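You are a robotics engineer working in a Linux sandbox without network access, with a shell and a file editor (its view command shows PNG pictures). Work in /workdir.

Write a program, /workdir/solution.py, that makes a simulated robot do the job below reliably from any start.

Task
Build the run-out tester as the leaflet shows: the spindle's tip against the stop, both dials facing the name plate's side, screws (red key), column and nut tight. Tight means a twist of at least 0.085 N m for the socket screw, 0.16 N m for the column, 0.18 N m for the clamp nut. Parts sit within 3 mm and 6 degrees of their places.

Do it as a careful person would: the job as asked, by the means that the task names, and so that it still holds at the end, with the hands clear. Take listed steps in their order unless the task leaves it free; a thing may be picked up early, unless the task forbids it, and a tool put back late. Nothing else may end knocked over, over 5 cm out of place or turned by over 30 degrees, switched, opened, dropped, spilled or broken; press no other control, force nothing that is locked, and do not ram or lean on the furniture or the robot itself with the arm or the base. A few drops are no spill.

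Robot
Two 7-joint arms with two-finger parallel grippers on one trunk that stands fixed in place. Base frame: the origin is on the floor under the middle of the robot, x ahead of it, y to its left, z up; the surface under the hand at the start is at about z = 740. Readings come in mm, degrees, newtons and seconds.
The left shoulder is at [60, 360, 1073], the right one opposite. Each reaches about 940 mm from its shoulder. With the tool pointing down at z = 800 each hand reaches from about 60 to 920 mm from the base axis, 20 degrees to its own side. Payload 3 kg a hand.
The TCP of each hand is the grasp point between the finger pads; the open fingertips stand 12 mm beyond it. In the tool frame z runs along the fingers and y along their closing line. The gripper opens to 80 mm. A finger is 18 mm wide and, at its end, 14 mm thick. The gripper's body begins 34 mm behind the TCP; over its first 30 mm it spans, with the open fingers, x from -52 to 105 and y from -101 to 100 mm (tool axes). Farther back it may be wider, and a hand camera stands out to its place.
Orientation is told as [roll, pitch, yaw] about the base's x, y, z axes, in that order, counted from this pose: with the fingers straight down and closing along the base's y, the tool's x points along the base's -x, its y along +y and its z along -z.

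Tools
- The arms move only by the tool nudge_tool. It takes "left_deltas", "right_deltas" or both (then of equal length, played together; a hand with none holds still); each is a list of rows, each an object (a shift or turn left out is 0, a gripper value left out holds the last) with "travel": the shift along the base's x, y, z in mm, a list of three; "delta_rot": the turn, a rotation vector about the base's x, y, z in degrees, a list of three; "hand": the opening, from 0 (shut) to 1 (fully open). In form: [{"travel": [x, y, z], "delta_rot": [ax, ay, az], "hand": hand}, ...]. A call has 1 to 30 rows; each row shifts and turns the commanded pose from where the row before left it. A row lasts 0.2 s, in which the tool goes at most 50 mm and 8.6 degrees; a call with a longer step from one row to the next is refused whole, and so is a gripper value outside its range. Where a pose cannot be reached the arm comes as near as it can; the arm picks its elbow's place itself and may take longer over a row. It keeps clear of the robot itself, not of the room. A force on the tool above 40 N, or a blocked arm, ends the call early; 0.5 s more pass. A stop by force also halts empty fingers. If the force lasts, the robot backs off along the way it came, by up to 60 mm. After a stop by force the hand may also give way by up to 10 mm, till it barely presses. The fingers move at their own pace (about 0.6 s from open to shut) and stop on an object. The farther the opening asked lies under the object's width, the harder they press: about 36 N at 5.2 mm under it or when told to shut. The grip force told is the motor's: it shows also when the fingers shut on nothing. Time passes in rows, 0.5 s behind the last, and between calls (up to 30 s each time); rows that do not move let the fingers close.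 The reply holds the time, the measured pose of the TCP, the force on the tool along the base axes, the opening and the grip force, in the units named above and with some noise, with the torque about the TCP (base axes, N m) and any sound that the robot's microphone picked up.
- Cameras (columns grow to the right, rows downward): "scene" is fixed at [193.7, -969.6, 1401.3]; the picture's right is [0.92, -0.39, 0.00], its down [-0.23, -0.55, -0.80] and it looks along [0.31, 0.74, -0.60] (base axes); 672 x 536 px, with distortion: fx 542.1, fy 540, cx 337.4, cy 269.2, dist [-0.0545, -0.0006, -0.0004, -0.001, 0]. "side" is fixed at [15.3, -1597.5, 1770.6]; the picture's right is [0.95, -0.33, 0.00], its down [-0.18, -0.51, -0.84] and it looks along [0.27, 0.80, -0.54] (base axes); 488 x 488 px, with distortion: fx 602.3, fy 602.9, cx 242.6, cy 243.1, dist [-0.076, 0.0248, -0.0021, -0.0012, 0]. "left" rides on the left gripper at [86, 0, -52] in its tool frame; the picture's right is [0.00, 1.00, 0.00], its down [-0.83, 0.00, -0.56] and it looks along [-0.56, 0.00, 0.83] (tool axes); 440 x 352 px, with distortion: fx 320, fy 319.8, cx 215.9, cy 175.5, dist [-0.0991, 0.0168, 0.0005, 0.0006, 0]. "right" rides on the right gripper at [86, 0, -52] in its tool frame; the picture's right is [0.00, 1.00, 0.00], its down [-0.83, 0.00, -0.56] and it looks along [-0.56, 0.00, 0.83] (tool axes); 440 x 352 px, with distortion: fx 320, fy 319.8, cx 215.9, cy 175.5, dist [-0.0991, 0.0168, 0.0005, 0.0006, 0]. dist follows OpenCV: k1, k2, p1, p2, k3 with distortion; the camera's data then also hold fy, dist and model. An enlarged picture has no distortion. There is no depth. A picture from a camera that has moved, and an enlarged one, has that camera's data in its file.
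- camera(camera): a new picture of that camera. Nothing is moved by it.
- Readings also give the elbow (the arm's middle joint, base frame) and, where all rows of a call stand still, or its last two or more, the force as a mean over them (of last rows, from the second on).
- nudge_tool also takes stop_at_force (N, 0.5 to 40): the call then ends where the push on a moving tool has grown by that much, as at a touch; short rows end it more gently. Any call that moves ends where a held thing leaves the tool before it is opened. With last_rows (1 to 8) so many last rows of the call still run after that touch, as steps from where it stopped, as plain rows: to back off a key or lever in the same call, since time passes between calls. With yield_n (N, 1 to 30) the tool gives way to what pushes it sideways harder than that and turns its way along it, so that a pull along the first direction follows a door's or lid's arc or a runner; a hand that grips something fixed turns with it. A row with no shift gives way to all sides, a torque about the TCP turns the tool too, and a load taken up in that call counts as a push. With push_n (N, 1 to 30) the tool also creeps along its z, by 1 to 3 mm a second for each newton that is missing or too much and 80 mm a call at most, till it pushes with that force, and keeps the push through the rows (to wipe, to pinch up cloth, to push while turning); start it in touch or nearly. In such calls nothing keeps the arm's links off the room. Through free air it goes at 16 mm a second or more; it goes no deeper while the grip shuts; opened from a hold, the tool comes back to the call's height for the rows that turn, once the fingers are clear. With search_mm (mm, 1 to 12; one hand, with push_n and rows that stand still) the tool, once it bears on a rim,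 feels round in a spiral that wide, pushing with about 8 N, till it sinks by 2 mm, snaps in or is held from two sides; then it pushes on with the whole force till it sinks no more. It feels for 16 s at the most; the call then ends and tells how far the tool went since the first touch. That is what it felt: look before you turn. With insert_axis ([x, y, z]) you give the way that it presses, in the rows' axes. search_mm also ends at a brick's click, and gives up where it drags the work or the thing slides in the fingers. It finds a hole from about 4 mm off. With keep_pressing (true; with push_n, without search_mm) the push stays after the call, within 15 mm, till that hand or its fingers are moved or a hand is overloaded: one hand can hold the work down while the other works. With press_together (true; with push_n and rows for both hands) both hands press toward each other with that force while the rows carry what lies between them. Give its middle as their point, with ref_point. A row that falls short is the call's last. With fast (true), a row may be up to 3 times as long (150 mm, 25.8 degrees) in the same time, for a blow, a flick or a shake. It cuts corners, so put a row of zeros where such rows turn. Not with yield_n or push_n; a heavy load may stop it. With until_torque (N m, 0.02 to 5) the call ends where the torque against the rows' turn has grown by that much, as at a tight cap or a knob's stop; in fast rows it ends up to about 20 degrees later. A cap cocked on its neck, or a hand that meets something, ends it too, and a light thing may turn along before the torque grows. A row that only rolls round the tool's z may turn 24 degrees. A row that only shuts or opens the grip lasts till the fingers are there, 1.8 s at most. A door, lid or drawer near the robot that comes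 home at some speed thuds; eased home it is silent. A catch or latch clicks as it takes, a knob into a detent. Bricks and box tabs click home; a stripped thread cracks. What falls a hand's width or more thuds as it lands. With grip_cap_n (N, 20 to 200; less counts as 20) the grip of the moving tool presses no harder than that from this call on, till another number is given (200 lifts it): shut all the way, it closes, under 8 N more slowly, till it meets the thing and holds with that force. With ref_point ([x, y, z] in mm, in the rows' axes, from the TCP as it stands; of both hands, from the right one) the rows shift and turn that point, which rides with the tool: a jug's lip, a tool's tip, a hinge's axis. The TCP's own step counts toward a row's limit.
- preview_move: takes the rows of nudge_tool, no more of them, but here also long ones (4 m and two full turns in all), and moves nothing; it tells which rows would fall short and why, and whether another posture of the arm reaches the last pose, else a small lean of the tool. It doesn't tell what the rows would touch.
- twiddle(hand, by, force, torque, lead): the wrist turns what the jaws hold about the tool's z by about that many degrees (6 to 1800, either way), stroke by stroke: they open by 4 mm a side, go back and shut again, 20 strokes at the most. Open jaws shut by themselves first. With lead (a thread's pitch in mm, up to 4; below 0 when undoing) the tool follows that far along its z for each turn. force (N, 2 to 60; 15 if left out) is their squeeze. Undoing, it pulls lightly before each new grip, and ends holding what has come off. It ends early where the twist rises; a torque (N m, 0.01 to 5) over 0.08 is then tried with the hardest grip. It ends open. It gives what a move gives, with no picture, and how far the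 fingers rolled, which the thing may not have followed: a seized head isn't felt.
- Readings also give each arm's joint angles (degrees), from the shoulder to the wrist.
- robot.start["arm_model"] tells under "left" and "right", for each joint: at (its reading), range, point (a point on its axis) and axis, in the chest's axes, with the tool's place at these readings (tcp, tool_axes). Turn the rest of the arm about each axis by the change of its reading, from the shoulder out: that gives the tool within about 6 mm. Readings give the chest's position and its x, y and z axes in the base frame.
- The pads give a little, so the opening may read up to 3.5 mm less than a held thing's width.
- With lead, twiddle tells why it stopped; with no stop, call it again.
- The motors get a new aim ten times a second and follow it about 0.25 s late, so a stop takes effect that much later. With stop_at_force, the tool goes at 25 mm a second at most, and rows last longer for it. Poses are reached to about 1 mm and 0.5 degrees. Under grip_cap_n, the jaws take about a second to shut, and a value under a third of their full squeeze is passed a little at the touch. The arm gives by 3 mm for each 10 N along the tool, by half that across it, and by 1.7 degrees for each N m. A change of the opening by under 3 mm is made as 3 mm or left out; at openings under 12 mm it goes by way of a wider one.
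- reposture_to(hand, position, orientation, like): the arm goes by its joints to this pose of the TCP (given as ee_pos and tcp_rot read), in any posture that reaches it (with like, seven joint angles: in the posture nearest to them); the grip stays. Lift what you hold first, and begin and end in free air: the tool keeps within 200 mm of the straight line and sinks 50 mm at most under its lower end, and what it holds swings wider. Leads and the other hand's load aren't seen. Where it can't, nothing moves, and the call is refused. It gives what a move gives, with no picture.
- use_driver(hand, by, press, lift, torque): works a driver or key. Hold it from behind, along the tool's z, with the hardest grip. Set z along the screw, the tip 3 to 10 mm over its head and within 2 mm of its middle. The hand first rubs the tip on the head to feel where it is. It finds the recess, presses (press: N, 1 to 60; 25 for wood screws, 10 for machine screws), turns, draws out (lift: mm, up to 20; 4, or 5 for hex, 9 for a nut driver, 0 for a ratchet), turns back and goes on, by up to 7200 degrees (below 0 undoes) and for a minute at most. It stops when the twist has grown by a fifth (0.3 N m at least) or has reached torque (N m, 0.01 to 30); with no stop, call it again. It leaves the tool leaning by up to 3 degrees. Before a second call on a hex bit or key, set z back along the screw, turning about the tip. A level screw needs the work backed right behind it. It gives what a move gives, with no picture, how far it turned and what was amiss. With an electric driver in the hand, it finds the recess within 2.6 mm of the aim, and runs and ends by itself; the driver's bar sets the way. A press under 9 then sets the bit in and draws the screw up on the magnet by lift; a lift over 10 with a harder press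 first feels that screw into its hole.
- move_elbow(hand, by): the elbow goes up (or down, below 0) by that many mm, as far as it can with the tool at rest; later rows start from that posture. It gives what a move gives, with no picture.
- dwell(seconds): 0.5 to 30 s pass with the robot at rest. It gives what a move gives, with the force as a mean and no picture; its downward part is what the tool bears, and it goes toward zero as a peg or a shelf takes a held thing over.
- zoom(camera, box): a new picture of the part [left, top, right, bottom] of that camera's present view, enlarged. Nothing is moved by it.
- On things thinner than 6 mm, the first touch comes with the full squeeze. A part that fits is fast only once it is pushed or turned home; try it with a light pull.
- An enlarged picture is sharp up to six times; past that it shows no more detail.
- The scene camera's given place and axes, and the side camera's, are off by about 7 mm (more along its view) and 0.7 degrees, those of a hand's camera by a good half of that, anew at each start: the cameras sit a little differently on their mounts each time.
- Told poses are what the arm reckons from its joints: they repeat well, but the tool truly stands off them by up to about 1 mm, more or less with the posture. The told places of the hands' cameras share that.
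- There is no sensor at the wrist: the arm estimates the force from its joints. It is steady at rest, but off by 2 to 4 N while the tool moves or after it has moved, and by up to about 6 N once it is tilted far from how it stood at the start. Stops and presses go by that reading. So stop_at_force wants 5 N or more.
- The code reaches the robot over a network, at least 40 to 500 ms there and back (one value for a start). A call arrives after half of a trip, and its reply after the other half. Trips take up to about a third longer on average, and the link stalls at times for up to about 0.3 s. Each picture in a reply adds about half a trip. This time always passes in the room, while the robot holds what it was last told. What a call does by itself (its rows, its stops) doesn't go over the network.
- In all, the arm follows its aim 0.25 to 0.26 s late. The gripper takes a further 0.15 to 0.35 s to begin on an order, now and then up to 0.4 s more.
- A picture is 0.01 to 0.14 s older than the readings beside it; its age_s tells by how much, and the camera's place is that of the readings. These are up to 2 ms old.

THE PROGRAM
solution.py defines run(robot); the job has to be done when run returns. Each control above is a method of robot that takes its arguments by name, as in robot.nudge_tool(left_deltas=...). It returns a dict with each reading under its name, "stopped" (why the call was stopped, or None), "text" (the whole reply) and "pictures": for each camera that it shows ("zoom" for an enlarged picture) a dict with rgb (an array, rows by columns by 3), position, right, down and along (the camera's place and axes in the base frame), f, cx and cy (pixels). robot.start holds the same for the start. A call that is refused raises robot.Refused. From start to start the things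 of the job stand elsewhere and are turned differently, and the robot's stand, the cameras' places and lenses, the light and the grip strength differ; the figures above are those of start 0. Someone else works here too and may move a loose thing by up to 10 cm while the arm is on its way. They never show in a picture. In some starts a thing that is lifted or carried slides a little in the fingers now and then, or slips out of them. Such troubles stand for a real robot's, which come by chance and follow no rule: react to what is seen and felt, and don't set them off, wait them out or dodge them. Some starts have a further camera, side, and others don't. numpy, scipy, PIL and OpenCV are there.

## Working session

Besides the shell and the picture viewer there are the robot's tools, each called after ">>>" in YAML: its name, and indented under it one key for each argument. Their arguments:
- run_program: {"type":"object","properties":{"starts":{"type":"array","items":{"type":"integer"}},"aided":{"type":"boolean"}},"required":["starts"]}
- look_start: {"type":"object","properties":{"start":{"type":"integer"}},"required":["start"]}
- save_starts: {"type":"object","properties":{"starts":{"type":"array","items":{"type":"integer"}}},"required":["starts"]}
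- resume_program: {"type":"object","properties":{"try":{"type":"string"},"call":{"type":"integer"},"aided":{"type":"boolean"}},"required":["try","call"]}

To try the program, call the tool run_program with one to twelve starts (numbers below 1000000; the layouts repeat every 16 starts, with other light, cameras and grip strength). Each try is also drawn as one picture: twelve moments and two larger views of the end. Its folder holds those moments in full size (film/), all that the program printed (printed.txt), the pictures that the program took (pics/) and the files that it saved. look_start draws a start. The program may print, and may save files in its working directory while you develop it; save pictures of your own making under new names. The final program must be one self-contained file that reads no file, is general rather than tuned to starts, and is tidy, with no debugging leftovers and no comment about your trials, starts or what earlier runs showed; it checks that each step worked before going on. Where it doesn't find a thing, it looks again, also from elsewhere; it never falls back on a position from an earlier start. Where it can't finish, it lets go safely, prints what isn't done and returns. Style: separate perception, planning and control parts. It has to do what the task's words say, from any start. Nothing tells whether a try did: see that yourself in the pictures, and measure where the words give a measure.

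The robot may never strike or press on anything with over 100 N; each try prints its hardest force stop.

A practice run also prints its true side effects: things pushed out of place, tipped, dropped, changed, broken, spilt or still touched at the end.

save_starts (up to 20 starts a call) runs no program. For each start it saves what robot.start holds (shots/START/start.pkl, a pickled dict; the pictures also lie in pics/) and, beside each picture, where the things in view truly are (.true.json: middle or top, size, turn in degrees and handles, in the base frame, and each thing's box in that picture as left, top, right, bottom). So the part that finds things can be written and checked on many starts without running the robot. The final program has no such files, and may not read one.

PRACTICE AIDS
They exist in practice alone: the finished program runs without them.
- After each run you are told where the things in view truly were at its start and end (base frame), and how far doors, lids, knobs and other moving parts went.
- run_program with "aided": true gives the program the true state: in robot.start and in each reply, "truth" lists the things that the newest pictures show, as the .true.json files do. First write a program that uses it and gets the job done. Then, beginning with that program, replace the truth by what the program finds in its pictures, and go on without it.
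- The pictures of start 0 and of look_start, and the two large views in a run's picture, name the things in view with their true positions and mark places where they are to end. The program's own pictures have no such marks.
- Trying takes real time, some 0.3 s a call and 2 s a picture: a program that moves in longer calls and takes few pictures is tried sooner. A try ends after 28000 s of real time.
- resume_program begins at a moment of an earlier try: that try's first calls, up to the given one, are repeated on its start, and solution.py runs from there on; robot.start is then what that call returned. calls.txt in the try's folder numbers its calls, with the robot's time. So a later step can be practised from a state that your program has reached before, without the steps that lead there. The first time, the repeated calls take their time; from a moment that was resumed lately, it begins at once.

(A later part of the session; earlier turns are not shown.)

```bash
cd /workdir && cat src/60_grasps.py src/50_kinematics.py
```

```text
# ======================================================================================
# Planning: how a part is taken, handed over and put in
# ======================================================================================

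STAND_OFF = 45.0            # the straight way into and out of a grasp
FINGER_GAPS = ((6.0, 0.0), (3.5, 0.5), (2.0, 1.3))      # between each open finger and the part, with its cost
PAD_SPOTS = ((0, 3, 0.0), (0, 6, 0.2), (0, 8, 0.6), (0, 9.5, 1.2), (4.5, 7.5, 1.0), (-4.5, 7.5, 1.0))
HAND_OVER_COST = 3.5


def along_axis(width, *stations):
    """Pinches across a round part, for (place on its axis, cost) pairs."""
    return [((0, 0, z), Y, width, cost) for z, cost in stations]


# Where a part can be pinched: (point, closing line, width, cost).
PINCHES = {
    VEE: [((0, -2, 19), X, 14, 0), ((0, -26, 4.7), X, 14, 1.2), ((0, 0, 24), Y, 30, 0.4), ((0, -11.5, 5), Y, 53, 1.5),
          ((0, 10, 17), Z, 34, 1.2), ((0, -10, 17), Z, 34, 1.2), ((0, -28, 4.7), Z, 9.4, 1.5)],
    SCREW: along_axis(9.9, (19, 0), (20, 0.3)) + along_axis(5.7, (5, 0.2), (3, 0.4)) + [((0, 0, 11), Z, 22, 1.5)],
    KEY: [((0, 0, 104.5), Y, 15, 0)],
    ROD: along_axis(8, (86, 0), (70, 0.2), (50, 0.3)),
    STOP: along_axis(12, (41, 0), (28, 0.3)) + along_axis(8, (4, 1)),
    SPINDLE: along_axis(8, *((z, abs(z - 78) / 50) for z in range(36, 101, 8))) + along_axis(11.8, (127, 0.8)),
    COLUMN: along_axis(18, (62, 0), (66, 0.3), (70, 1), (48, 0.1), (35, 0), (24, 0)) + along_axis(28.6, (6, 1))
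    + along_axis(7.6, (84, 2.5)),
    SLEEVE: along_axis(28, (42, 0), (45, 0.3), (25, 0), (11, 0.2)) + [((0, 0, 25), Z, 50, 1.2)],
    ARM: [((0, y, 6), X, 32, abs(y + 30) / 40) for y in (-48, -34, -17, 0)]
    + [((x, -70, 6), Y, 20, 1.5) for x in (-27, 27)] + [((0, y, 6), Z, 12, 1) for y in (-70, -48, -17)],
    WASHER: along_axis(28, (4, 0)) + [((8, 0, 4), Z, 8, 0.6)],
    NUT: along_axis(32.4, (12.5, 0), (15, 0.3)) + along_axis(20, (2.5, 1)) + [((0, 0, 10), Z, 20, 0.8)],
    DIAL: [((0, 0, z), Y, 18.2, 0) for z in (2, 9)] + [((0, 0, 0), turn(Y, a) @ X, 41, 0.3 + abs(a) / 60) for a in (0, 25, -25, 50, -50)]
    + [((0, 0, -37), turn(Z, a) @ X, 8, 0.9) for a in range(0, 180, 15)],
}


@dataclass(eq=False)
class Grasp:
    """A way to hold a part: T is the tool's pose in the part's frame. A family differs only in the way of approach."""
    T: np.ndarray
    width: float
    cost: float
    rough: bool = False
    family: tuple = ()

    @property
    def coaxial(self):
        return self.T[2, 2] < -0.9985 and np.hypot(*self.T[:2, 3]) < 2.5


@lru_cache(maxsize=None)
def grasps(kind):
    """The grasps that a kind's pinches allow, from all sides."""
    found = []
    for point, closing, width, cost in PINCHES[kind]:
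        angles = range(0, 360, 15) if not kind.round or point[0] else (0,) if closing is Z else range(0, 181, 15)
        for angle, side in itertools.product(angles, (1, -1)):
            approach = turn(closing, angle) @ frame(closing, -Z)[:, 0]
            R = frame(approach, np.cross(side * closing, approach))
            found += [Grasp(pose(point - R @ (x, 0, z), R), width, cost + extra + 0.15 * (angle % 90 != 0),
                            family=(point, width, x, z)) for x, z, extra in PAD_SPOTS]
    return found


def rough_grasps(part):
    """Grasps from above at any angle, in which the part turns as the jaws shut: good enough to drag it out."""
    found, skin = [], apply(part.T, part.shape.skin)
    offsets = np.arange(-part.shape.radius - 3, part.shape.radius + 4, 2.5 if part.shape.radius < 15 else 6)
    for yaw, pitch, offset in itertools.product(range(0, 360, 15), (0, 20, -20), offsets):
        R = tool_rotation(yaw, pitch)
        T = pose(part.centre + offset * unit(R[:, 0] * (1, 1, 0)), R)
        T[2, 3] += skin[:, 2].min() + 0.5 - apply(T, hand_shape(10).corners)[:, 2].min()
        between = apply(inverse(T), skin)
        between = between[np.abs(between[:, 0]) < 9.5]
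        if len(between) and np.ptp(between[:, 0]) > 6 and np.ptp(between[:, 1]) < 62:
            T = T @ pose(Y * (between[:, 1].min() + between[:, 1].max()) / 2)
            found.append(Grasp(inverse(part.T) @ T, np.ceil(np.ptp(between[:, 1])),
                               1 + abs(offset) / part.shape.radius + np.ptp(between[:, 1]) / part.shape.radius, True))
    return found


@lru_cache(maxsize=None)
def way_is_free(kind, grasp, finger_gap):
    """Whether the open fingers get in and out past the part itself, and only the pads touch it when they shut."""
    skin, hand = apply(inverse(grasp.T), kind.shape.skin), hand_shape(grasp.width + 2 * finger_gap)
    return (grasp.rough or hand_shape(grasp.width + 2).distance(skin).min() > 0.3) and \
        all(hand.distance(skin + d * Z).min() > 0.6 * min(finger_gap, 3.5) for d in (0, 8, 18, 30, STAND_OFF))


def same_poses(kind, T, step=15):
    """The poses that a part cannot tell from T; those of a round part include the ones with a level y axis."""
    if not kind.round:
        return kind.likenesses(T)
    level = lambda P: pose(P[:3, 3], frame(P[:3, 2], Z if abs(P[2, 2]) < 0.99 else X))
    return [level(P) @ spin(Z, angle) for P in kind.likenesses(T) for angle in range(0, 360, step)]


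@dataclass(eq=False)
class Contact:
    """An arm's tool at a part, with the opening at which it comes or goes and its posture."""
    arm: object
    grasp: Grasp
    part_pose: np.ndarray
    opening: float
    posture: np.ndarray
    cost: float

    @property
    def T(self):
        return self.part_pose @ self.grasp.T


@dataclass
class Plan:
    """Take, give and receive (None without a hand-over), and put."""
    cost: float
    take: Contact
    put: Contact
    give: Contact = None
    receive: Contact = None


class Site:
    """The ways in which the hands can get at a part in any of some poses. They are worked out when asked for."""

    def __init__(self, kind, ways, poses, things, lean_cost, rise, shunned=()):
        self.kind, self.poses, self.rise, self.shunned = kind, poses, rise, shunned
        self.room = Room([thing for thing in things if thing.kind.colour != SOFT])
        self.soft = Room([thing for thing in things if thing.kind.colour == SOFT])
        downward = -np.array(poses)[:, 2, :3] @ np.array([grasp.T[:3, 2] for grasp in ways]).T
        lean = np.degrees(np.arccos(np.clip(downward.T, -1, 1)))
        self.bounds = dict(zip(ways, np.where(lean < 66, lean_cost * (lean / 30) ** 2, np.inf)))
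        self.least = {grasp: bounds.min() for grasp, bounds in self.bounds.items()}
        self.fit = lru_cache(maxsize=None)(self.fit)
        self.best = lru_cache(maxsize=None)(self.best)

    def fit(self, grasp, p):
        """The cost of the tightness round a grasp at the pose number p, and the best opening there."""
        T = self.poses[p] @ grasp.T
        best = np.inf, None
        for finger_gap, cost in FINGER_GAPS:
            hand = hand_shape(grasp.width + 2 * finger_gap)
            if cost < best[0] and self.room.around(hand, T, 1) > -0.5 and way_is_free(self.kind, grasp, finger_gap):
                free = 5.0
                for step in [shifted(T, Z * z) for z in (4, 15, *range(30, int(self.rise), 20))] + \
                            [backed(T, d) for d in (12, 25, STAND_OFF)]:
                    free = min(free, self.room.around(hand, step, 5)) if free > 0.5 else free
                if free > 0.5:
                    cost += 0.12 * (5 - free) ** 2 + (self.soft.items != [] and self.soft.around(hand, T, 1) < 0)
                    best = min(best, (cost, grasp.width + 2 * finger_gap))
        return best

    def best(self, grasp, arm):
        """The best contact of an arm by a grasp, or None."""
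        best, bounds = None, self.bounds[grasp]
        for p in np.argsort(bounds):
            if bounds[p] + 0.15 >= (best.cost if best else np.inf):
                break
            T = self.poses[p] @ grasp.T
            cost, opening = self.fit(grasp, p)
            cost += bounds[p] + sum(5.0 for other, S in self.shunned if other is arm and
                                            (np.array(gap(S, T)) < (12, 25)).all())
            if cost < (best.cost if best else np.inf):
                q = self.room.posture(arm.chain, T)
                if q is not None and cost + arm.chain.strain(q) < (best.cost if best else np.inf):
                    best = Contact(arm, grasp, self.poses[p], opening, q, cost + arm.chain.strain(q))
        return best


class Planner:
    """Finds the cheapest way to bring a part to one of some poses."""

    def __init__(self, world, arms):
        self.world, self.arms = world, arms

    def plan(self, part, goals, rise, coaxial=False, shunned=()):
        """rise: how far above its goal the part comes in; shunned: (arm, tool pose) pairs that have failed."""
        takes = Site(part.kind, grasps(part.kind), same_poses(part.kind, part.T), self.world.things(part), 0.5, 20, shunned)
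        puts = self.puts(part, goals, rise, coaxial)
        best = self.direct(takes, puts)
        if best is None or best.cost > HAND_OVER_COST + 1:
            limit = best.cost if best else np.inf
            best = self.handed(self.contacts(takes, 0.8, limit), puts, limit) or best
        return best

    def pass_on(self, arm, goals, rise, coaxial):
        """A plan in which an arm hands the part that it holds to the other, or None."""
        held = Contact(arm, arm.grasp, arm.load.T, arm.pinch + 7, arm.joints, 0)
        return self.handed([(0, held)], self.puts(arm.load, goals, rise, coaxial), np.inf)

    def puts(self, part, goals, rise, coaxial):
        ways = [grasp for grasp in grasps(part.kind) if grasp.coaxial or not coaxial]
        return Site(part.kind, ways, goals, self.world.things(part), 1.6, rise)

    def aside(self, part, shunned=()):
        """A plan to lay a part down in the open, or None."""
        kind, things, places = part.kind, self.world.things(part), resting_places(self.world, part)
        for ways, poses in ((grasps(kind), same_poses(kind, part.T)), (rough_grasps(part), [part.T])):
            ways = [Grasp(inverse(part.T) @ P @ grasp.T, grasp.width, grasp.cost, grasp.rough)
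                    for P in poses for grasp in ways if (P @ grasp.T)[2, 2] < -0.7]
            if ways and places:
                plan = self.direct(Site(kind, ways, [part.T], things, 0.5, 20, shunned), Site(kind, ways, places, things, 0.5, 20))
                if plan:
                    return plan
        return None

    def put(self, arm, goals, rise):
        """The best contact at one of some poses for the part that an arm holds, or None."""
        part, grasp = arm.load, arm.grasp
        return Site(part.kind, [grasp], goals, self.world.things(part), 1.6, rise).best(grasp, arm)

    def crossing(self, contact):
        """The cost of reaching over to the other arm's side."""
        return max(0.0, -contact.T[1, 3] * np.sign(contact.arm.chain.points[1, 1]) + 60) / 150

    def direct(self, takes, puts):
        """The best plan in which one hand takes and puts the part, or None."""
        bound = lambda grasp: 1.5 * grasp.cost + takes.least[grasp] + puts.least[grasp]
        best = None
        for grasp in sorted(puts.least, key=bound):
            if bound(grasp) + 0.3 >= (best.cost if best else np.inf):
                break
            for arm in self.arms:
                take = takes.best(grasp, arm)
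                put = take and puts.best(grasp, arm)
                if put:
                    cost = 1.5 * grasp.cost + take.cost + put.cost + self.crossing(take)
                    if best is None or cost < best.cost:
                        best = Plan(cost, take, put)
        return best

    def contacts(self, site, weight, limit):
        """The best few contacts of each family at a site, with their costs; the grasp's own counts by weight."""
        bound = lambda grasp: weight * grasp.cost + site.least[grasp]
        found, taken = [], Counter()
        for grasp in sorted(site.least, key=bound):
            if bound(grasp) + HAND_OVER_COST >= limit:
                break
            if taken[grasp.family] < 8:
                contacts = list(filter(None, (site.best(grasp, arm) for arm in self.arms)))
                found += [(weight * grasp.cost + contact.cost + self.crossing(contact), contact) for contact in contacts]
                taken[grasp.family] += bool(contacts)
        return found

    def handed(self, takes, site, limit):
        """The best plan with a hand-over from one of the rated contacts takes that costs less than limit, or None."""
        puts = takes and self.contacts(site, 1.2, limit - min(cost for cost, _ in takes))
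        if not puts:
            return None
        turns = same_poses(site.kind, np.eye(4), 45)
        tools = np.array([[P @ put.grasp.T for P in turns] for _, put in puts])
        widths = np.array([[put.grasp.width] for _, put in puts])
        costs = np.array([[cost + a + HAND_OVER_COST for a, _ in puts] for cost, _ in takes])
        possible = np.array([tips_apart(take.grasp, tools, widths) & [[put.arm is not take.arm] for _, put in puts]
                             for _, take in takes]) & (costs < limit)[:, :, None]
        choices = np.argwhere(possible)
        best, tried = None, 0
        for t, p, k in choices[np.argsort(costs[choices[:, 0], choices[:, 1]], kind="stable")][:6000]:
            (_, take), (_, put), cost = takes[t], puts[p], costs[t, p]
            if cost + 0.3 >= limit or tried > (10 if best else 60):
                break
            tightness, opening = hands_apart(take.grasp, put.grasp, tuple(turns[k].ravel()))
            if cost + tightness < limit:
                tried += 1
                meeting = self.meeting(site.room, take, put, turns[k], opening)
                if meeting and cost + tightness + meeting[0].cost + meeting[1].cost < limit:
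                    limit = cost + tightness + meeting[0].cost + meeting[1].cost
                    best = Plan(limit, take, put, *meeting)
        return best

    def meeting(self, room, take, put, P, opening):
        """The two contacts of a hand-over, low over a free spot of the bench; or None."""
        giver, taker = take.grasp.T[:3, 2], (P @ put.grasp.T)[:3, 2]
        across = -np.sign(take.arm.chain.points[1, 1]) * Y
        level = frame(across, -Z) @ frame(giver - taker, giver + taker).T

        def contacts(point, R):
            T = pose(point, R) @ pose(-take.grasp.T[:3, 3])
            found = []
            for arm, grasp, part_pose, width in ((take.arm, take.grasp, T, take.grasp.width + 7), (put.arm, put.grasp, T @ P, opening)):
                tool = part_pose @ grasp.T
                q = room.posture(arm.chain, tool) if room.around(hand_shape(width), tool, 25) > 20 else None
                if q is None or room.posture(arm.chain, backed(tool, STAND_OFF)) is None:
                    return None
                found.append(Contact(arm, grasp, part_pose, width, q,
                                     0.5 * arm.chain.strain(q) + 0.4 * max(tool[2, 2] + 0.7, 0)))
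            links = [contact.arm.chain.links(contact.posture) for contact in found]
            return found if Room([], links[0]).around_links(links[1]) > 10 else None

        rolls = (0, 30, -30, 60, -60) if angle_between(giver, taker) < 150 else range(0, 360, 45)
        turns = [turn(Z, yaw) @ turn(Y, roll) @ level for yaw in (0, 30, -30) for roll in rolls]
        rated = [(found[0].cost + found[1].cost, R) for R, found in ((R, contacts((480, 0, 980), R)) for R in turns) if found]
        spots = sorted(itertools.product((420, 480, 540), (-180, -90, 0, 90, 180), (860, 900, 940, 980)),
                       key=lambda p: p[2] - min(np.linalg.norm(p[:2] - self.world.base.centre[:2]), 170) + 0.1 * abs(p[1]))
        for cost, R in sorted(rated, key=lambda entry: entry[0])[:1]:
            for spot in spots:
                found = contacts(spot, R)
                if found and found[0].cost + found[1].cost < cost + 0.4:
                    return found
        return None


def tips_apart(giver, tools, widths):
    """A quick test of many tool poses on a part: whether their fingertips stay off those of a hand that holds it."""
    T = inverse(giver.T) @ tools
    apart = T[..., 2, 2] < 0.55
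    for x, side, out, z in itertools.product((-6.5, 0, 6.5), (-1, 1), (1, 12), (12, 2)):
        p = T[..., :3, 3] + x * T[..., :3, 0] + (side * (widths / 2 + out))[..., None] * T[..., :3, 1] + z * T[..., :3, 2]
        apart &= (np.abs(p[..., 0]) > 10.5) | (p[..., 2] > 13) | (np.abs(np.abs(p[..., 1]) - giver.width / 2 - 7) > 9)
    return apart


@lru_cache(maxsize=None)
def hands_apart(giver, taker, likeness):
    """The cost of the tightness between two hands on one part, and the opening for the one that takes it."""
    T = inverse(giver.T) @ np.reshape(likeness, (4, 4)) @ taker.T
    if T[2, 2] > 0.55:
        return np.inf, None
    high = shifted(np.eye(4), 2 * TABLE_Z * Z)
    for finger_gap, cost in FINGER_GAPS[:2]:
        free = 6.0
        moves = [(giver.width, taker.width + 2 * finger_gap, backed(T, d)) for d in (0, 10, 22, STAND_OFF)]
        moves += [(giver.width + 7, taker.width, shifted(T, d * Z)) for d in (0, 10, 22, STAND_OFF)]
        for giver_opening, taker_opening, P in moves:
            if free > 2.4:
                free = min(free, hand_room(round(giver_opening)).around(hand_shape(taker_opening), high @ P, 6))
        if free > 2.4:
            return cost + 0.15 * (6 - free) ** 2, taker.width + 2 * finger_gap
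    return np.inf, None


@lru_cache(maxsize=None)
def hand_room(opening):
    """The room round a hand that stands far above the bench."""
    return Room([Thing(hand_kind(opening), pose(2 * TABLE_Z * Z))])
# ======================================================================================
# Planning: what the arms can reach
# ======================================================================================

DOWN = np.diag([-1.0, 1.0, -1.0])       # the tool with its fingers straight down, at yaw 0
LINK_RADIUS = 72.0
FOLDED = 230.0      # the wrist's distance from the shoulder when the elbow is all but shut


def tool_rotation(yaw, pitch=0.0):
    """Fingers down, turned by yaw; a pitch above 0 raises the camera's side."""
    return turn(Z, yaw) @ turn(Y, pitch) @ DOWN


def glide(A, B, step=48.0, turn_step=8.3):
    """Evenly spaced poses on the straight way from A (left out) to B."""
    travel, rotation = B[:3, 3] - A[:3, 3], rotvec(B[:3, :3] @ A[:3, :3].T)
    angle = np.linalg.norm(rotation)
    count = int(np.ceil(max(1e-6, np.linalg.norm(travel) / step, angle / turn_step)))
    return [pose(A[:3, 3] + s * travel, turn(rotation, s * angle) @ A[:3, :3]) for s in np.arange(1, count + 1) / count]


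class Chain:
    """The joints of one arm. forward and follow work on many postures at once."""

    SEEDS = np.array([(0, 10, 0, 130, 0, 40, roll) for roll in (-170, -45, 80)], float)

    def __init__(self, model, chest):
        self.rest = np.array(model["at"], float)
        self.low, self.high = np.array(model["range"], float).T
        self.points = apply(chest, model["point"])
        self.axes = unit(model["axis"]) @ chest[:3, :3].T
        u, _, vt = np.linalg.svd(np.array(model["tool_axes"], float).T)
        self.tool = chest @ pose(model["tcp"], u @ vt)
        self.shoulder, self.wrist = self.points[1], apply(inverse(self.tool), self.points[5])
        self.solved = {}

    def forward(self, q):
        """The tool poses, and the points and axes of the joints."""
        R, p = np.tile(np.eye(3), (len(q), 1, 1)), np.zeros((len(q), 3))
        points, axes = [], []
        for j, angle in enumerate(np.radians(q - self.rest).T):
            points.append(R @ self.points[j] + p)
            axes.append(R @ self.axes[j])
            x, y, z = self.axes[j]
            K = np.array([[0, -z, y], [z, 0, -x], [-y, x, 0]])
            R = R @ (np.eye(3) + np.sin(angle)[:, None, None] * K + (1 - np.cos(angle))[:, None, None] * (K @ K))
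            p = points[-1] - R @ self.points[j]
        T = np.tile(np.eye(4), (len(q), 1, 1))
        T[:, :3, :3], T[:, :3, 3] = R, p
        return T @ self.tool, np.stack(points, 1), np.stack(axes, 1)

    def follow(self, q, target, iterations=4, ease=0.0):
        """Small joint steps toward a pose: the new joints, and what is left over in mm.

        With ease, the steps also lead away from the joints' ends and keep the elbow up."""
        for left in range(iterations, -1, -1):
            T, points, axes = self.forward(q)
            turn_left = Rotation.from_matrix(target[:3, :3] @ T[:, :3, :3].transpose(0, 2, 1)).as_rotvec()
            error = np.hstack([(target[:3, 3] - T[:, :3, 3]) / 300, turn_left])
            if not left or (np.abs(error).max() < 3e-4 and not ease):
                return q, 300 * np.linalg.norm(error, axis=1)
            J = np.concatenate([np.cross(axes, T[:, None, :3, 3] - points) / 300, axes], axis=2)
            free = J * np.clip(np.minimum(q - self.low, self.high - q) / 5, 0.05, 1)[:, :, None]
            wish = ease * np.radians(np.clip(q, self.low + 25, self.high - 25) - q - q * (0, 0, 0.5, 0, 0.2, 0, 0))
            error -= np.einsum("nj,nji->ni", wish, J)
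            step = free @ np.linalg.solve(J.transpose(0, 2, 1) @ free + 1e-3 * np.eye(6), error[:, :, None])
            step = np.degrees(step[:, :, 0] + wish)
            step /= np.maximum(np.abs(step).max(axis=1, keepdims=True) / 30, 1)
            q = np.clip(q + step, self.low, self.high)

    def trace(self, q, path):
        """The posture in which a path from q on ends; None if the arm would fall short."""
        for T in path:
            (q,), (left_over,) = self.follow(q[None], T)
            if left_over > 1.5:
                return None
        return q

    def margin(self, q):
        """How far the joints are from their ends. With the wrist straight, its two rolls count as one."""
        margin, roll = np.minimum(q - self.low, self.high - q), q[..., 6] + q[..., 4] * np.maximum(np.cos(np.radians(q[..., 5])), 0)
        margin[..., 6] = np.minimum(margin[..., 6], np.minimum(roll - self.low[6], self.high[6] - roll))
        return margin

    def strain(self, q):
        """How awkward postures are; 0 is easy."""
        return (np.maximum(25 - self.margin(q).min(axis=-1), 0) / 14) ** 2 + (q[..., 2] / 70) ** 2 \
            + (q[..., 4] / 110) ** 2 + np.maximum(70 - q[..., 3], 0) / 20

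    def cramped(self, T):
        """Whether the elbow would have to shut too far at a pose, or on the way up from it."""
        flange = apply(T, self.wrist[2] * Z)
        away = flange + np.hypot(*self.wrist[:2]) * frame(T[:3, 2], self.shoulder - flange)[:, 0] - self.shoulder
        return np.linalg.norm([*away[:2], max(away[2], 0)]) < FOLDED

    def postures(self, T):
        """The postures that reach a pose, or one much like it; the easiest first."""
        if self.cramped(T):
            return self.SEEDS[:0]
        key = (*np.rint(T[:3, 3] / 20), *np.rint(T[:3, 1:3].ravel() * 12))
        if key not in self.solved:
            q, left_over = self.follow(self.follow(self.SEEDS, T, 11, ease=1.0)[0], T)
            q = q[(left_over < 1.5) & (self.margin(q) > (10, 8, 10, 3, 10, 8, 10)).all(axis=1)]
            self.solved[key] = q[np.argsort(self.strain(q))]
        return self.solved[key]

    def links(self, q):
        """The middles of balls that fill the arm from the elbow to the wrist."""
        (T,), (points,), _ = self.forward(np.array([q]))
        return np.vstack([np.linspace(points[3], points[5], 5), backed(T, 200)[:3, 3]])
```

```bash
cd /workdir && cat src/70_control.py src/75_motion.py src/85_handling.py src/88_fitting.py
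```

```text
# ======================================================================================
# Control: the two arms
# ======================================================================================

SIDES = ("left", "right")
FULL_OPENING = 80.0
CAMERA_IN_TOOL = pose((86, 0, -52), frame((-0.5623, 0, 0.8269), Y))


class Arm:
    """One arm: its last readings, the pose that it was last told, and the part that it holds."""

    def __init__(self, side, start):
        self.side, self.sign = side, 1 if side == "left" else -1
        chest = pose(start["chest position"], np.array(start["chest axes"], float).T)
        self.chain = Chain(start["arm_model"][side], chest)
        self.load = self.hold = self.pinch = None
        self.read(start)
        self.aim = self.T
        self.camera = Camera(apply(inverse(self.T), start["pictures"][side]["position"]))

    def read(self, reply):
        get = lambda name: np.array(reply[f"{self.side}_{name}"], float)
        self.T = pose(get("ee_pos"), Rotation.from_euler("xyz", get("tcp_rot"), degrees=True).as_matrix() @ DOWN)
        self.joints, self.force, self.torque = get("joint angles"), get("contact_force"), get("wrist_torque")
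        self.width = float(get("grip_width"))
        if self.load:
            self.load.T = self.T @ self.hold

    def holds(self, part, T=None):
        """Notes which part the hand holds, if any, and where that is now."""
        self.load = part
        if part:
            part.T, self.hold = T, inverse(self.T) @ T

    @property
    def grasp(self):
        return Grasp(inverse(self.hold), self.pinch, 0, True)

    @property
    def hand(self):
        return Thing(hand_kind(round(self.width)), self.T)


def rows_of(poses):
    """The rows that lead through poses. The robot takes shifts in tenths of a millimetre."""
    travels = np.diff([(T[:3, 3] - poses[0][:3, 3]).round(1) for T in poses], axis=0).round(1)
    return [{"travel": travel.tolist(), "delta_rot": rotvec(b[:3, :3] @ a[:3, :3].T).round(4).tolist()}
            for travel, a, b in zip(travels, poses, poses[1:])]


class Rig:
    """The robot's controls, with the arms' state kept up to date."""

    def __init__(self, robot):
        self.robot = robot
        self.arms = [Arm(side, robot.start) for side in SIDES]

    def other(self, arm):
        return self.arms[arm is self.arms[0]]

    def call(self, tool, **arguments):
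        try:
            reply = getattr(self.robot, tool)(**arguments)
        except self.robot.Refused as refusal:
            raise Failure(f"{tool} was refused: {refusal}") from refusal
        if "left_ee_pos" in reply:
            for arm in self.arms:
                arm.read(reply)
        return reply

    def work(self, tool, arm, **arguments):
        """Calls a control that moves an arm by itself."""
        reply = self.call(tool, hand=arm.side, **arguments)
        arm.aim = arm.T
        return reply

    def swing(self, arm, T, posture):
        """Turns the joints evenly to a pose, and to the posture there that is nearest to the one given."""
        angles = Rotation.from_matrix(T[:3, :3] @ DOWN).as_euler("xyz", degrees=True)
        reply = self.work("reposture_to", arm, position=T[:3, 3].tolist(), orientation=angles.tolist(), like=posture.tolist())
        if reply["stopped"] or gap(arm.T, T)[0] > 6:
            raise Failure(f"the {arm.side} arm did not arrive ({reply['stopped']})")
        arm.aim = T

    def play(self, arm, path, opening=None, **options):
        """Sends poses as rows, 30 a call; returns the last reply, which may tell of a stop."""
        for first in range(0, len(path), 30):
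            poses = [arm.aim] + path[first:first + 30]
            rows = rows_of(poses)
            if opening is not None:
                rows[0]["hand"] = float(np.clip(opening / FULL_OPENING, 0, 1))
            arm.aim = poses[-1]
            reply = self.call("nudge_tool", **{arm.side + "_deltas": rows}, **options)
            astray = opening is None and (np.array(gap(arm.aim, arm.T)) > (2.5, 1.2)).any() and np.linalg.norm(arm.force) < 6
            if "on the row's line" in reply["text"]:
                arm.aim = min((T for a, b in zip(poses, poses[1:]) for T in [a] + glide(a, b, step=0.2, turn_step=0.5)),
                              key=lambda T: sum(gap(T, arm.T)))
            elif reply["stopped"] or astray or "push_n" in options:
                arm.aim = arm.T
            if reply["stopped"]:
                break
        return reply

    def grip(self, arm, opening):
        return self.play(arm, [arm.aim], opening)

    def allows(self, arm, path):
        """Whether the robot itself finds a path in reach."""
        poses = [arm.aim] + path[::-1][::len(path) // 30 + 1][::-1]
        return "every row is in reach" in self.call("preview_move", **{arm.side + "_deltas": rows_of(poses)})["text"]
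# ======================================================================================
# Control: moves through the room
# ======================================================================================

BERTH = 14.0        # the room that a travelling hand keeps round itself
CRUISE_Z = 812.0    # it stays above this height, and so above any lying part that has not been seen
LEVELS = (0, 830, 865, 900, 935, 970, 1020, 1070)      # the heights at which it may swing across


def swing_stops(poses):
    """The numbers of the poses that a swing is sent to: the robot takes it in one go only if it is fairly straight."""
    points = np.array(poses)[:, :3, 3]
    stray = np.linalg.norm(points - np.linspace(points[0], points[-1], len(points)), axis=1).max()
    sink = points[[0, -1], 2].min() - points[:, 2].min()
    return [-1] if stray < 170 and sink < 35 else [len(poses) // 2, -1]


class Mover:
    """Takes the hands from pose to pose without touching anything."""

    def __init__(self, rig, world):
        self.rig, self.world = rig, world

    def room(self, arm, *but):
        """The room that everything but its own load leaves an arm."""
        other = self.rig.other(arm)
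        things = [thing for thing in self.world.things(arm.load, *but) if thing.kind.colour != SOFT]
        return Room(things + self.world.unseen() + [other.hand], other.chain.links(other.joints))

    @staticmethod
    def clearance(room, arm, T):
        free = room.around(hand_shape(arm.width), T, BERTH)
        return min(free, room.around(arm.load.shape, T @ arm.hold, BERTH)) if arm.load else free

    def routes(self, arm, room, goal, like):
        """Clear routes, the lowest first: the pose to rise to, and the postures and poses of the swing from there."""
        chain = arm.chain
        ends = [(T, min(self.clearance(room, arm, T) - 1, 3.0)) for T in (arm.aim, goal)]
        corners = np.vstack([hand_shape(arm.width).corners] + ([apply(arm.hold, arm.load.shape.corners)] if arm.load else []))

        def clear(T):
            away = [np.linalg.norm(T[:2, 3] - end[:2, 3]) + gap(T, end)[1] for end, _ in ends]
            needed = min([BERTH] + [free + 0.25 * distance for distance, (_, free) in zip(away, ends)])
            return (min(away) < 40 or apply(T, corners)[:, 2].min() > CRUISE_Z) and self.clearance(room, arm, T) >= needed

        def way_up(T, q, free, level):
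            """The pose and the posture at a level over an end. A load is lifted away from the bench's edge."""
            ways = [Z + 0.7 * X] if arm.load and T is arm.aim and self.world.near_edge(T[:3, 3]) else []
            outward = unit((T[:3, 3] - chain.shoulder) * (1, 1, 0))
            for way in ways + [Z, Z + 0.6 * outward] + [Z - 1.5 * T[:3, 2]] * int(T[2, 2] < 0.2):
                path = glide(T, shifted(T, way * max(level - T[2, 3], 0) / way[2]), 16)
                top = chain.trace(q, [T] + path[::-3][::-1])
                if top is not None and all(self.clearance(room, arm, P) >= free for P in path):
                    return path[-1], top
            return None

        for level in LEVELS:
            if level and level < min(arm.aim[2, 3], goal[2, 3]) + 10:
                continue
            tops = [way_up(T, q, free, level) for (T, free), q in zip(ends, (arm.joints, like))]
            if all(tops):
                (start, first), (end, last) = tops
                postures = np.linspace(first, last, 2 + int(np.max(np.abs(last - first) / (1.5, 1.5, 2, 2, 5, 5, 7))))
                poses = chain.forward(postures)[0]
                if all(map(clear, poses)) and all(room.around_links(chain.links(q)) > 0 for q in postures[::-4]):
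                    yield start, postures, [*poses[:-1], end]

    def travel(self, arm, goal, like=None, then=None):
        """Goes to a pose, in a posture much like the one given; makes sure that the pose then is in reach from there."""
        room = self.room(arm)
        like = room.posture(arm.chain, goal) if like is None else like
        if like is None:
            raise Failure("a pose is out of reach")
        route = next(self.routes(arm, room, goal, like), None)
        if route is None:
            raise Failure("no clear way was found")
        start, postures, poses = route
        self.go_straight(arm, start)
        for stop in swing_stops(poses):
            self.rig.swing(arm, poses[stop], postures[stop])
        self.go_straight(arm, goal)
        if then is not None and not self.rig.allows(arm, glide(arm.aim, then)):
            raise Failure("the last stretch is out of reach")

    def go_straight(self, arm, goal):
        if max(gap(arm.aim, goal)) > 0.5 and not (self.slide(arm, goal, 40.0) and gap(arm.T, goal)[0] < 6):
            raise Failure(f"the {arm.side} arm did not arrive")

    def slide(self, arm, goal, step=15.0, force=None):
        """Goes straight to a pose, step mm a row, or till it meets that force; tells whether it got there."""
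        options = {"stop_at_force": force} if force else {}
        return not self.rig.play(arm, glide(arm.aim, goal, step=step), **options)["stopped"]

    def settle(self, arm, goal):
        """Comes down to a pose, and on the way makes up for what the arm stands off its aim."""
        for rise in (3, 0):
            lag = arm.aim @ inverse(arm.T)
            self.slide(arm, shifted(lag @ goal, rise * Z), 6.0)

    def rise(self, arm):
        """Lifts the hand straight up till it and its load are clear of everything."""
        room = self.room(arm)
        heights = [z for z in range(20, 160, 10) if self.clearance(room, arm, shifted(arm.aim, z * Z)) > 10]
        return self.slide(arm, shifted(arm.aim, (heights[0] if heights else 60) * Z), 12.0)

    def park(self, arm):
        """Takes an arm up and out of the other's way."""
        posture = np.array([-20, -45, 0, 130, 0, 95, np.clip(arm.joints[6], -135, 45)])
        if np.abs(arm.joints - posture)[:6].max() > 15:
            self.travel(arm, arm.chain.forward(posture[None])[0][0], posture)
# ======================================================================================
# Control: taking parts, passing them from hand to hand, and laying them down
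# ======================================================================================

FROM_THE_OPEN = 9.0     # about what a plan costs at most for a part that lies in the open


class Handler:
    def __init__(self, rig, world, mover, eyes):
        self.rig, self.world, self.mover, self.eyes = rig, world, mover, eyes
        self.planner = Planner(world, rig.arms)
        self.shunned = []

    def fetch(self, part, goals, rise, coaxial=False):
        """Gets a part into a hand that can put it at one of the goals, and returns that hand's arm."""
        for arm in self.rig.arms:
            if arm.load is part:
                if (arm.grasp.coaxial or not coaxial) and self.planner.put(arm, goals, rise):
                    return arm
                plan = self.planner.pass_on(arm, goals, rise, coaxial)
                if plan:
                    return self.hand_over(part, plan)
            if arm.load:
                self.put_down(arm)
        plan = self.uncover(part, goals, rise, coaxial)
        self.pick(part, plan.take)
        return self.hand_over(part, plan) if plan.give else plan.take.arm

    def uncover(self, part, goals, rise, coaxial):
        """Finds a part and moves what is in the way, or the part itself, till there is a good plan for it."""
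        moved = []
        while len(moved) < 5:
            self.eyes.locate(part)
            others = [other for other in self.world.loose() if other.T is not None and other not in moved + [part]
                      and other.kind is not KEY]
            on_top = lying_on(part, others)
            if on_top:
                moved.append(on_top[0])
                self.eyes.locate(on_top[0])
                self.lay_aside(on_top[0])
                continue
            plan = self.planner.plan(part, goals, rise, coaxial, self.shunned)
            if plan and (plan.cost < FROM_THE_OPEN + 2 or part in moved):
                return plan
            limit = plan.cost - FROM_THE_OPEN if plan else np.inf
            neighbours = [] if plan else [other for other in sorted(others, key=part.distance_to) if part.distance_to(other) < 40]
            nuisance = next((each for each in [part] + neighbours if moved.count(each) < 2 and self.lay_aside(each, limit)), None)
            if nuisance:
                moved.append(nuisance)
            elif plan:
                return plan
            else:
                break
        raise Failure(f"no grasp of the {part.kind.name} was found")

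    def lay_aside(self, part, limit=np.inf):
        """Moves a part into the open; tells whether there was a way to that costs less than limit."""
        plan = self.planner.aside(part, self.shunned)
        if plan is None or plan.cost > limit:
            return False
        self.pick(part, plan.take)
        self.lay_down(plan.put)
        return True

    def pick(self, part, contact):
        arm = contact.arm
        self.mover.park(self.rig.other(arm))
        self.rig.grip(arm, contact.opening)
        self.mover.travel(arm, backed(contact.T, STAND_OFF), contact.posture, contact.T)
        before = part.T
        self.eyes.sight(arm, part)
        self.world.set_down(part)
        self.close_in(part, contact, shifted(contact.T, (part.T @ inverse(before) @ contact.T - contact.T)[:3, 3]))
        self.mover.rise(arm)
        self.check_hold(arm)
        if not contact.grasp.rough:
            self.eyes.in_hand(arm)

    def close_in(self, part, contact, T):
        """Goes straight in to the tool pose T and shuts the jaws on the part."""
        arm, width = contact.arm, contact.grasp.width
        self.mover.slide(arm, backed(T, 22))
        self.mover.slide(arm, shifted(T, (arm.aim[:3, 3] - arm.T[:3, 3]) * (1, 1, 0)), 4.0, 10.0)
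        if gap(arm.T, T)[0] < 3:
            self.rig.grip(arm, 0)
            if (2 if contact.grasp.rough else width - 3.8) < arm.width < width + 2.5:
                missed = apply(inverse(arm.T), T[:3, 3]) * (1, 0, 1)
                arm.pinch = arm.width if contact.grasp.rough else width
                return arm.holds(part, arm.T @ pose(missed) @ inverse(contact.grasp.T))
            self.rig.grip(arm, contact.opening)
        self.shunned.append((arm, contact.T))
        self.mover.slide(arm, backed(arm.aim, STAND_OFF))
        raise Failure(f"the {part.kind.name} was missed")

    def check_hold(self, arm):
        """Raises Failure, and notes where to look for the part, if the hand has lost it."""
        part = arm.load
        if arm.width < max(min(arm.pinch - 4.5, 0.5 * arm.pinch), 1.5):
            arm.holds(None)
            part.T = shifted(part.T, (BOARD_Z + 8 - part.centre[2]) * Z)
            raise Failure(f"the {part.kind.name} has slipped out")

    def hand_over(self, part, plan):
        giver, taker = plan.give.arm, plan.receive.arm
        self.mover.park(taker)
        self.rig.grip(taker, plan.receive.opening)
        self.mover.travel(giver, plan.give.T, plan.give.posture)
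        self.check_hold(giver)
        self.eyes.in_hand(giver)
        target = lambda: part.T @ inverse(plan.give.part_pose) @ plan.receive.T
        if self.mover.room(taker, part).around(hand_shape(plan.receive.opening), target(), 2) < 0.5:
            raise Failure(f"the {part.kind.name} has slid in the fingers")
        self.mover.travel(taker, backed(target(), STAND_OFF), plan.receive.posture, target())
        self.check_hold(giver)
        self.eyes.sight(taker, part)
        giver.holds(part, part.T)
        self.close_in(part, plan.receive, target())
        self.let_go(giver, plan.give.opening)
        self.mover.park(giver)
        self.check_hold(taker)
        self.eyes.in_hand(taker)
        return taker

    def let_go(self, arm, opening):
        self.rig.grip(arm, opening)
        arm.holds(None)
        self.mover.slide(arm, backed(arm.aim, 15), 5.0)
        self.mover.slide(arm, backed(arm.aim, STAND_OFF - 15))

    def lay_down(self, contact):
        arm = contact.arm
        self.mover.travel(arm, shifted(contact.T, 30 * Z), contact.posture, contact.T)
        self.mover.slide(arm, shifted(contact.T, 12 * Z))
        self.mover.slide(arm, shifted(contact.T, -0.5 * Z), 2.0, 6.0)
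        self.let_go(arm, contact.opening)

    def put_down(self, arm):
        """Lays what a hand holds in the open."""
        self.mover.park(self.rig.other(arm))
        contact = self.planner.put(arm, resting_places(self.world, arm.load), 20)
        if contact is None:
            raise Failure(f"no place was found for the {arm.load.kind.name}")
        self.lay_down(contact)
# ======================================================================================
# Control: putting parts in, and tightening them
# ======================================================================================

HOVER = 10.0        # how far a part hangs over the first touch while it is looked at


@dataclass(eq=False)
class Seat:
    """Where a part goes, in the base's frame.

    entry: how far it goes down after it could first touch; thread: how far it is then screwed in;
    mates: the kinds of parts that guide it."""
    kind: Kind
    T: np.ndarray
    entry: float
    thread: float = 0.0
    mates: tuple = ()
    part: Thing = None

    @property
    def loose(self):
        """The part's pose before it is screwed in."""
        return shifted(self.T, self.thread * Z)


class Fitter:
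    def __init__(self, rig, world, mover, eyes, handler):
        self.rig, self.world, self.mover, self.eyes, self.handler = rig, world, mover, eyes, handler

    def bring(self, part, fixture, goals, entry, mates=(), coaxial=False):
        """Brings a part over one of some poses in a fixture's frame; returns the contact that puts it there."""
        places = lambda: [fixture.T @ T for T in goals]
        for _ in range(4):
            arm = self.handler.fetch(part, places(), entry + HOVER, coaxial)
            contact = self.handler.planner.put(arm, places(), entry + HOVER)
            if contact is None:
                continue
            self.mover.park(self.rig.other(arm))
            self.mover.travel(arm, shifted(contact.T, (entry + HOVER) * Z), contact.posture, contact.T)
            self.handler.check_hold(arm)
            G = self.eyes.line_up(arm, fixture, inverse(fixture.T) @ contact.part_pose, mates)
            if (np.array(gap(G @ inverse(arm.hold), contact.T)) < (4, 3)).all():
                return replace(contact, grasp=arm.grasp, part_pose=G)
        raise Failure(f"the {part.kind.name} could not be brought to its place")

    def lower(self, contact, entry, slack=1.6):
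        """Lets a part down to its place, feeling for the way in where it bears on a rim."""
        arm, part = contact.arm, contact.arm.load
        left = lambda: arm.T[2, 3] - contact.T[2, 3]
        self.mover.settle(arm, shifted(contact.T, (entry + 3) * Z))
        self.mover.slide(arm, shifted(arm.aim, -(left() + 1) * Z), 2.0, 8.0)
        for _ in range(3):
            before = left()
            if before < slack:
                return
            self.rig.play(arm, [arm.aim] * 3, push_n=12, search_mm=4, insert_axis=[0, 0, -1])
            if left() > before - 1:
                break
        if left() > slack:
            self.mover.slide(arm, shifted(arm.aim, (entry + HOVER - left()) * Z), 4.0)
            raise Failure(f"the {part.kind.name} did not go in")

    def tip_in(self, contact):
        """Sets a vee block into its pocket, which has no lead-in: one corner first, and that into the pocket's corner."""
        arm = contact.arm
        side = max((-1, 1), key=lambda sign: -(contact.part_pose[:3, 0] * sign) @ contact.T[:3, 2])
        corner = np.array([7.0 * side, 15, 0])

        def tool(tilt, inward, height):
            lean = turn(X, -tilt) @ turn(Y, side * tilt)
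            return contact.part_pose @ pose(corner + (-side * inward, -inward, POCKET_DEPTH + height), lean) @ pose(-corner) @ contact.grasp.T

        self.mover.slide(arm, tool(5, 1.5, 7))
        self.mover.settle(arm, tool(5, 1.5, 2))
        self.mover.slide(arm, shifted(arm.aim, -7 * Z), 1.5, 6.0)
        stages = [tool(5, 1.5, 0), tool(5, -1.8, 0), tool(4, -0.6, 0), tool(0, 0, 0), tool(0, 0, 0)]
        path = [T for A, B in zip(stages, stages[1:]) for T in glide(A, B, 0.6, 1.0)]
        start = arm.aim
        self.rig.play(arm, [pose(start[:3, 3] + (T - stages[0])[:3, 3], T[:3, :3] @ stages[0][:3, :3].T @ start[:3, :3])
                            for T in path], push_n=9, insert_axis=[0, 0, -1])

    def release(self, contact, seat):
        """Lets go of a part at its seat and makes sure that it stays there."""
        arm, part = contact.arm, contact.arm.load
        self.handler.let_go(arm, contact.opening)
        if not self.eyes.finds_at(arm, part, contact.part_pose):
            raise Failure(f"the {part.kind.name} does not sit in its place")
        self.world.built.append(part)
        seat.part = part

    def put_in(self, part, seat, coaxial=False):
        mates = [other for other in self.world.built if other.kind in seat.mates]
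        contact = self.bring(part, self.world.base, same_poses(part.kind, seat.loose), seat.entry, mates, coaxial)
        self.lower(contact, seat.entry)
        return contact
```

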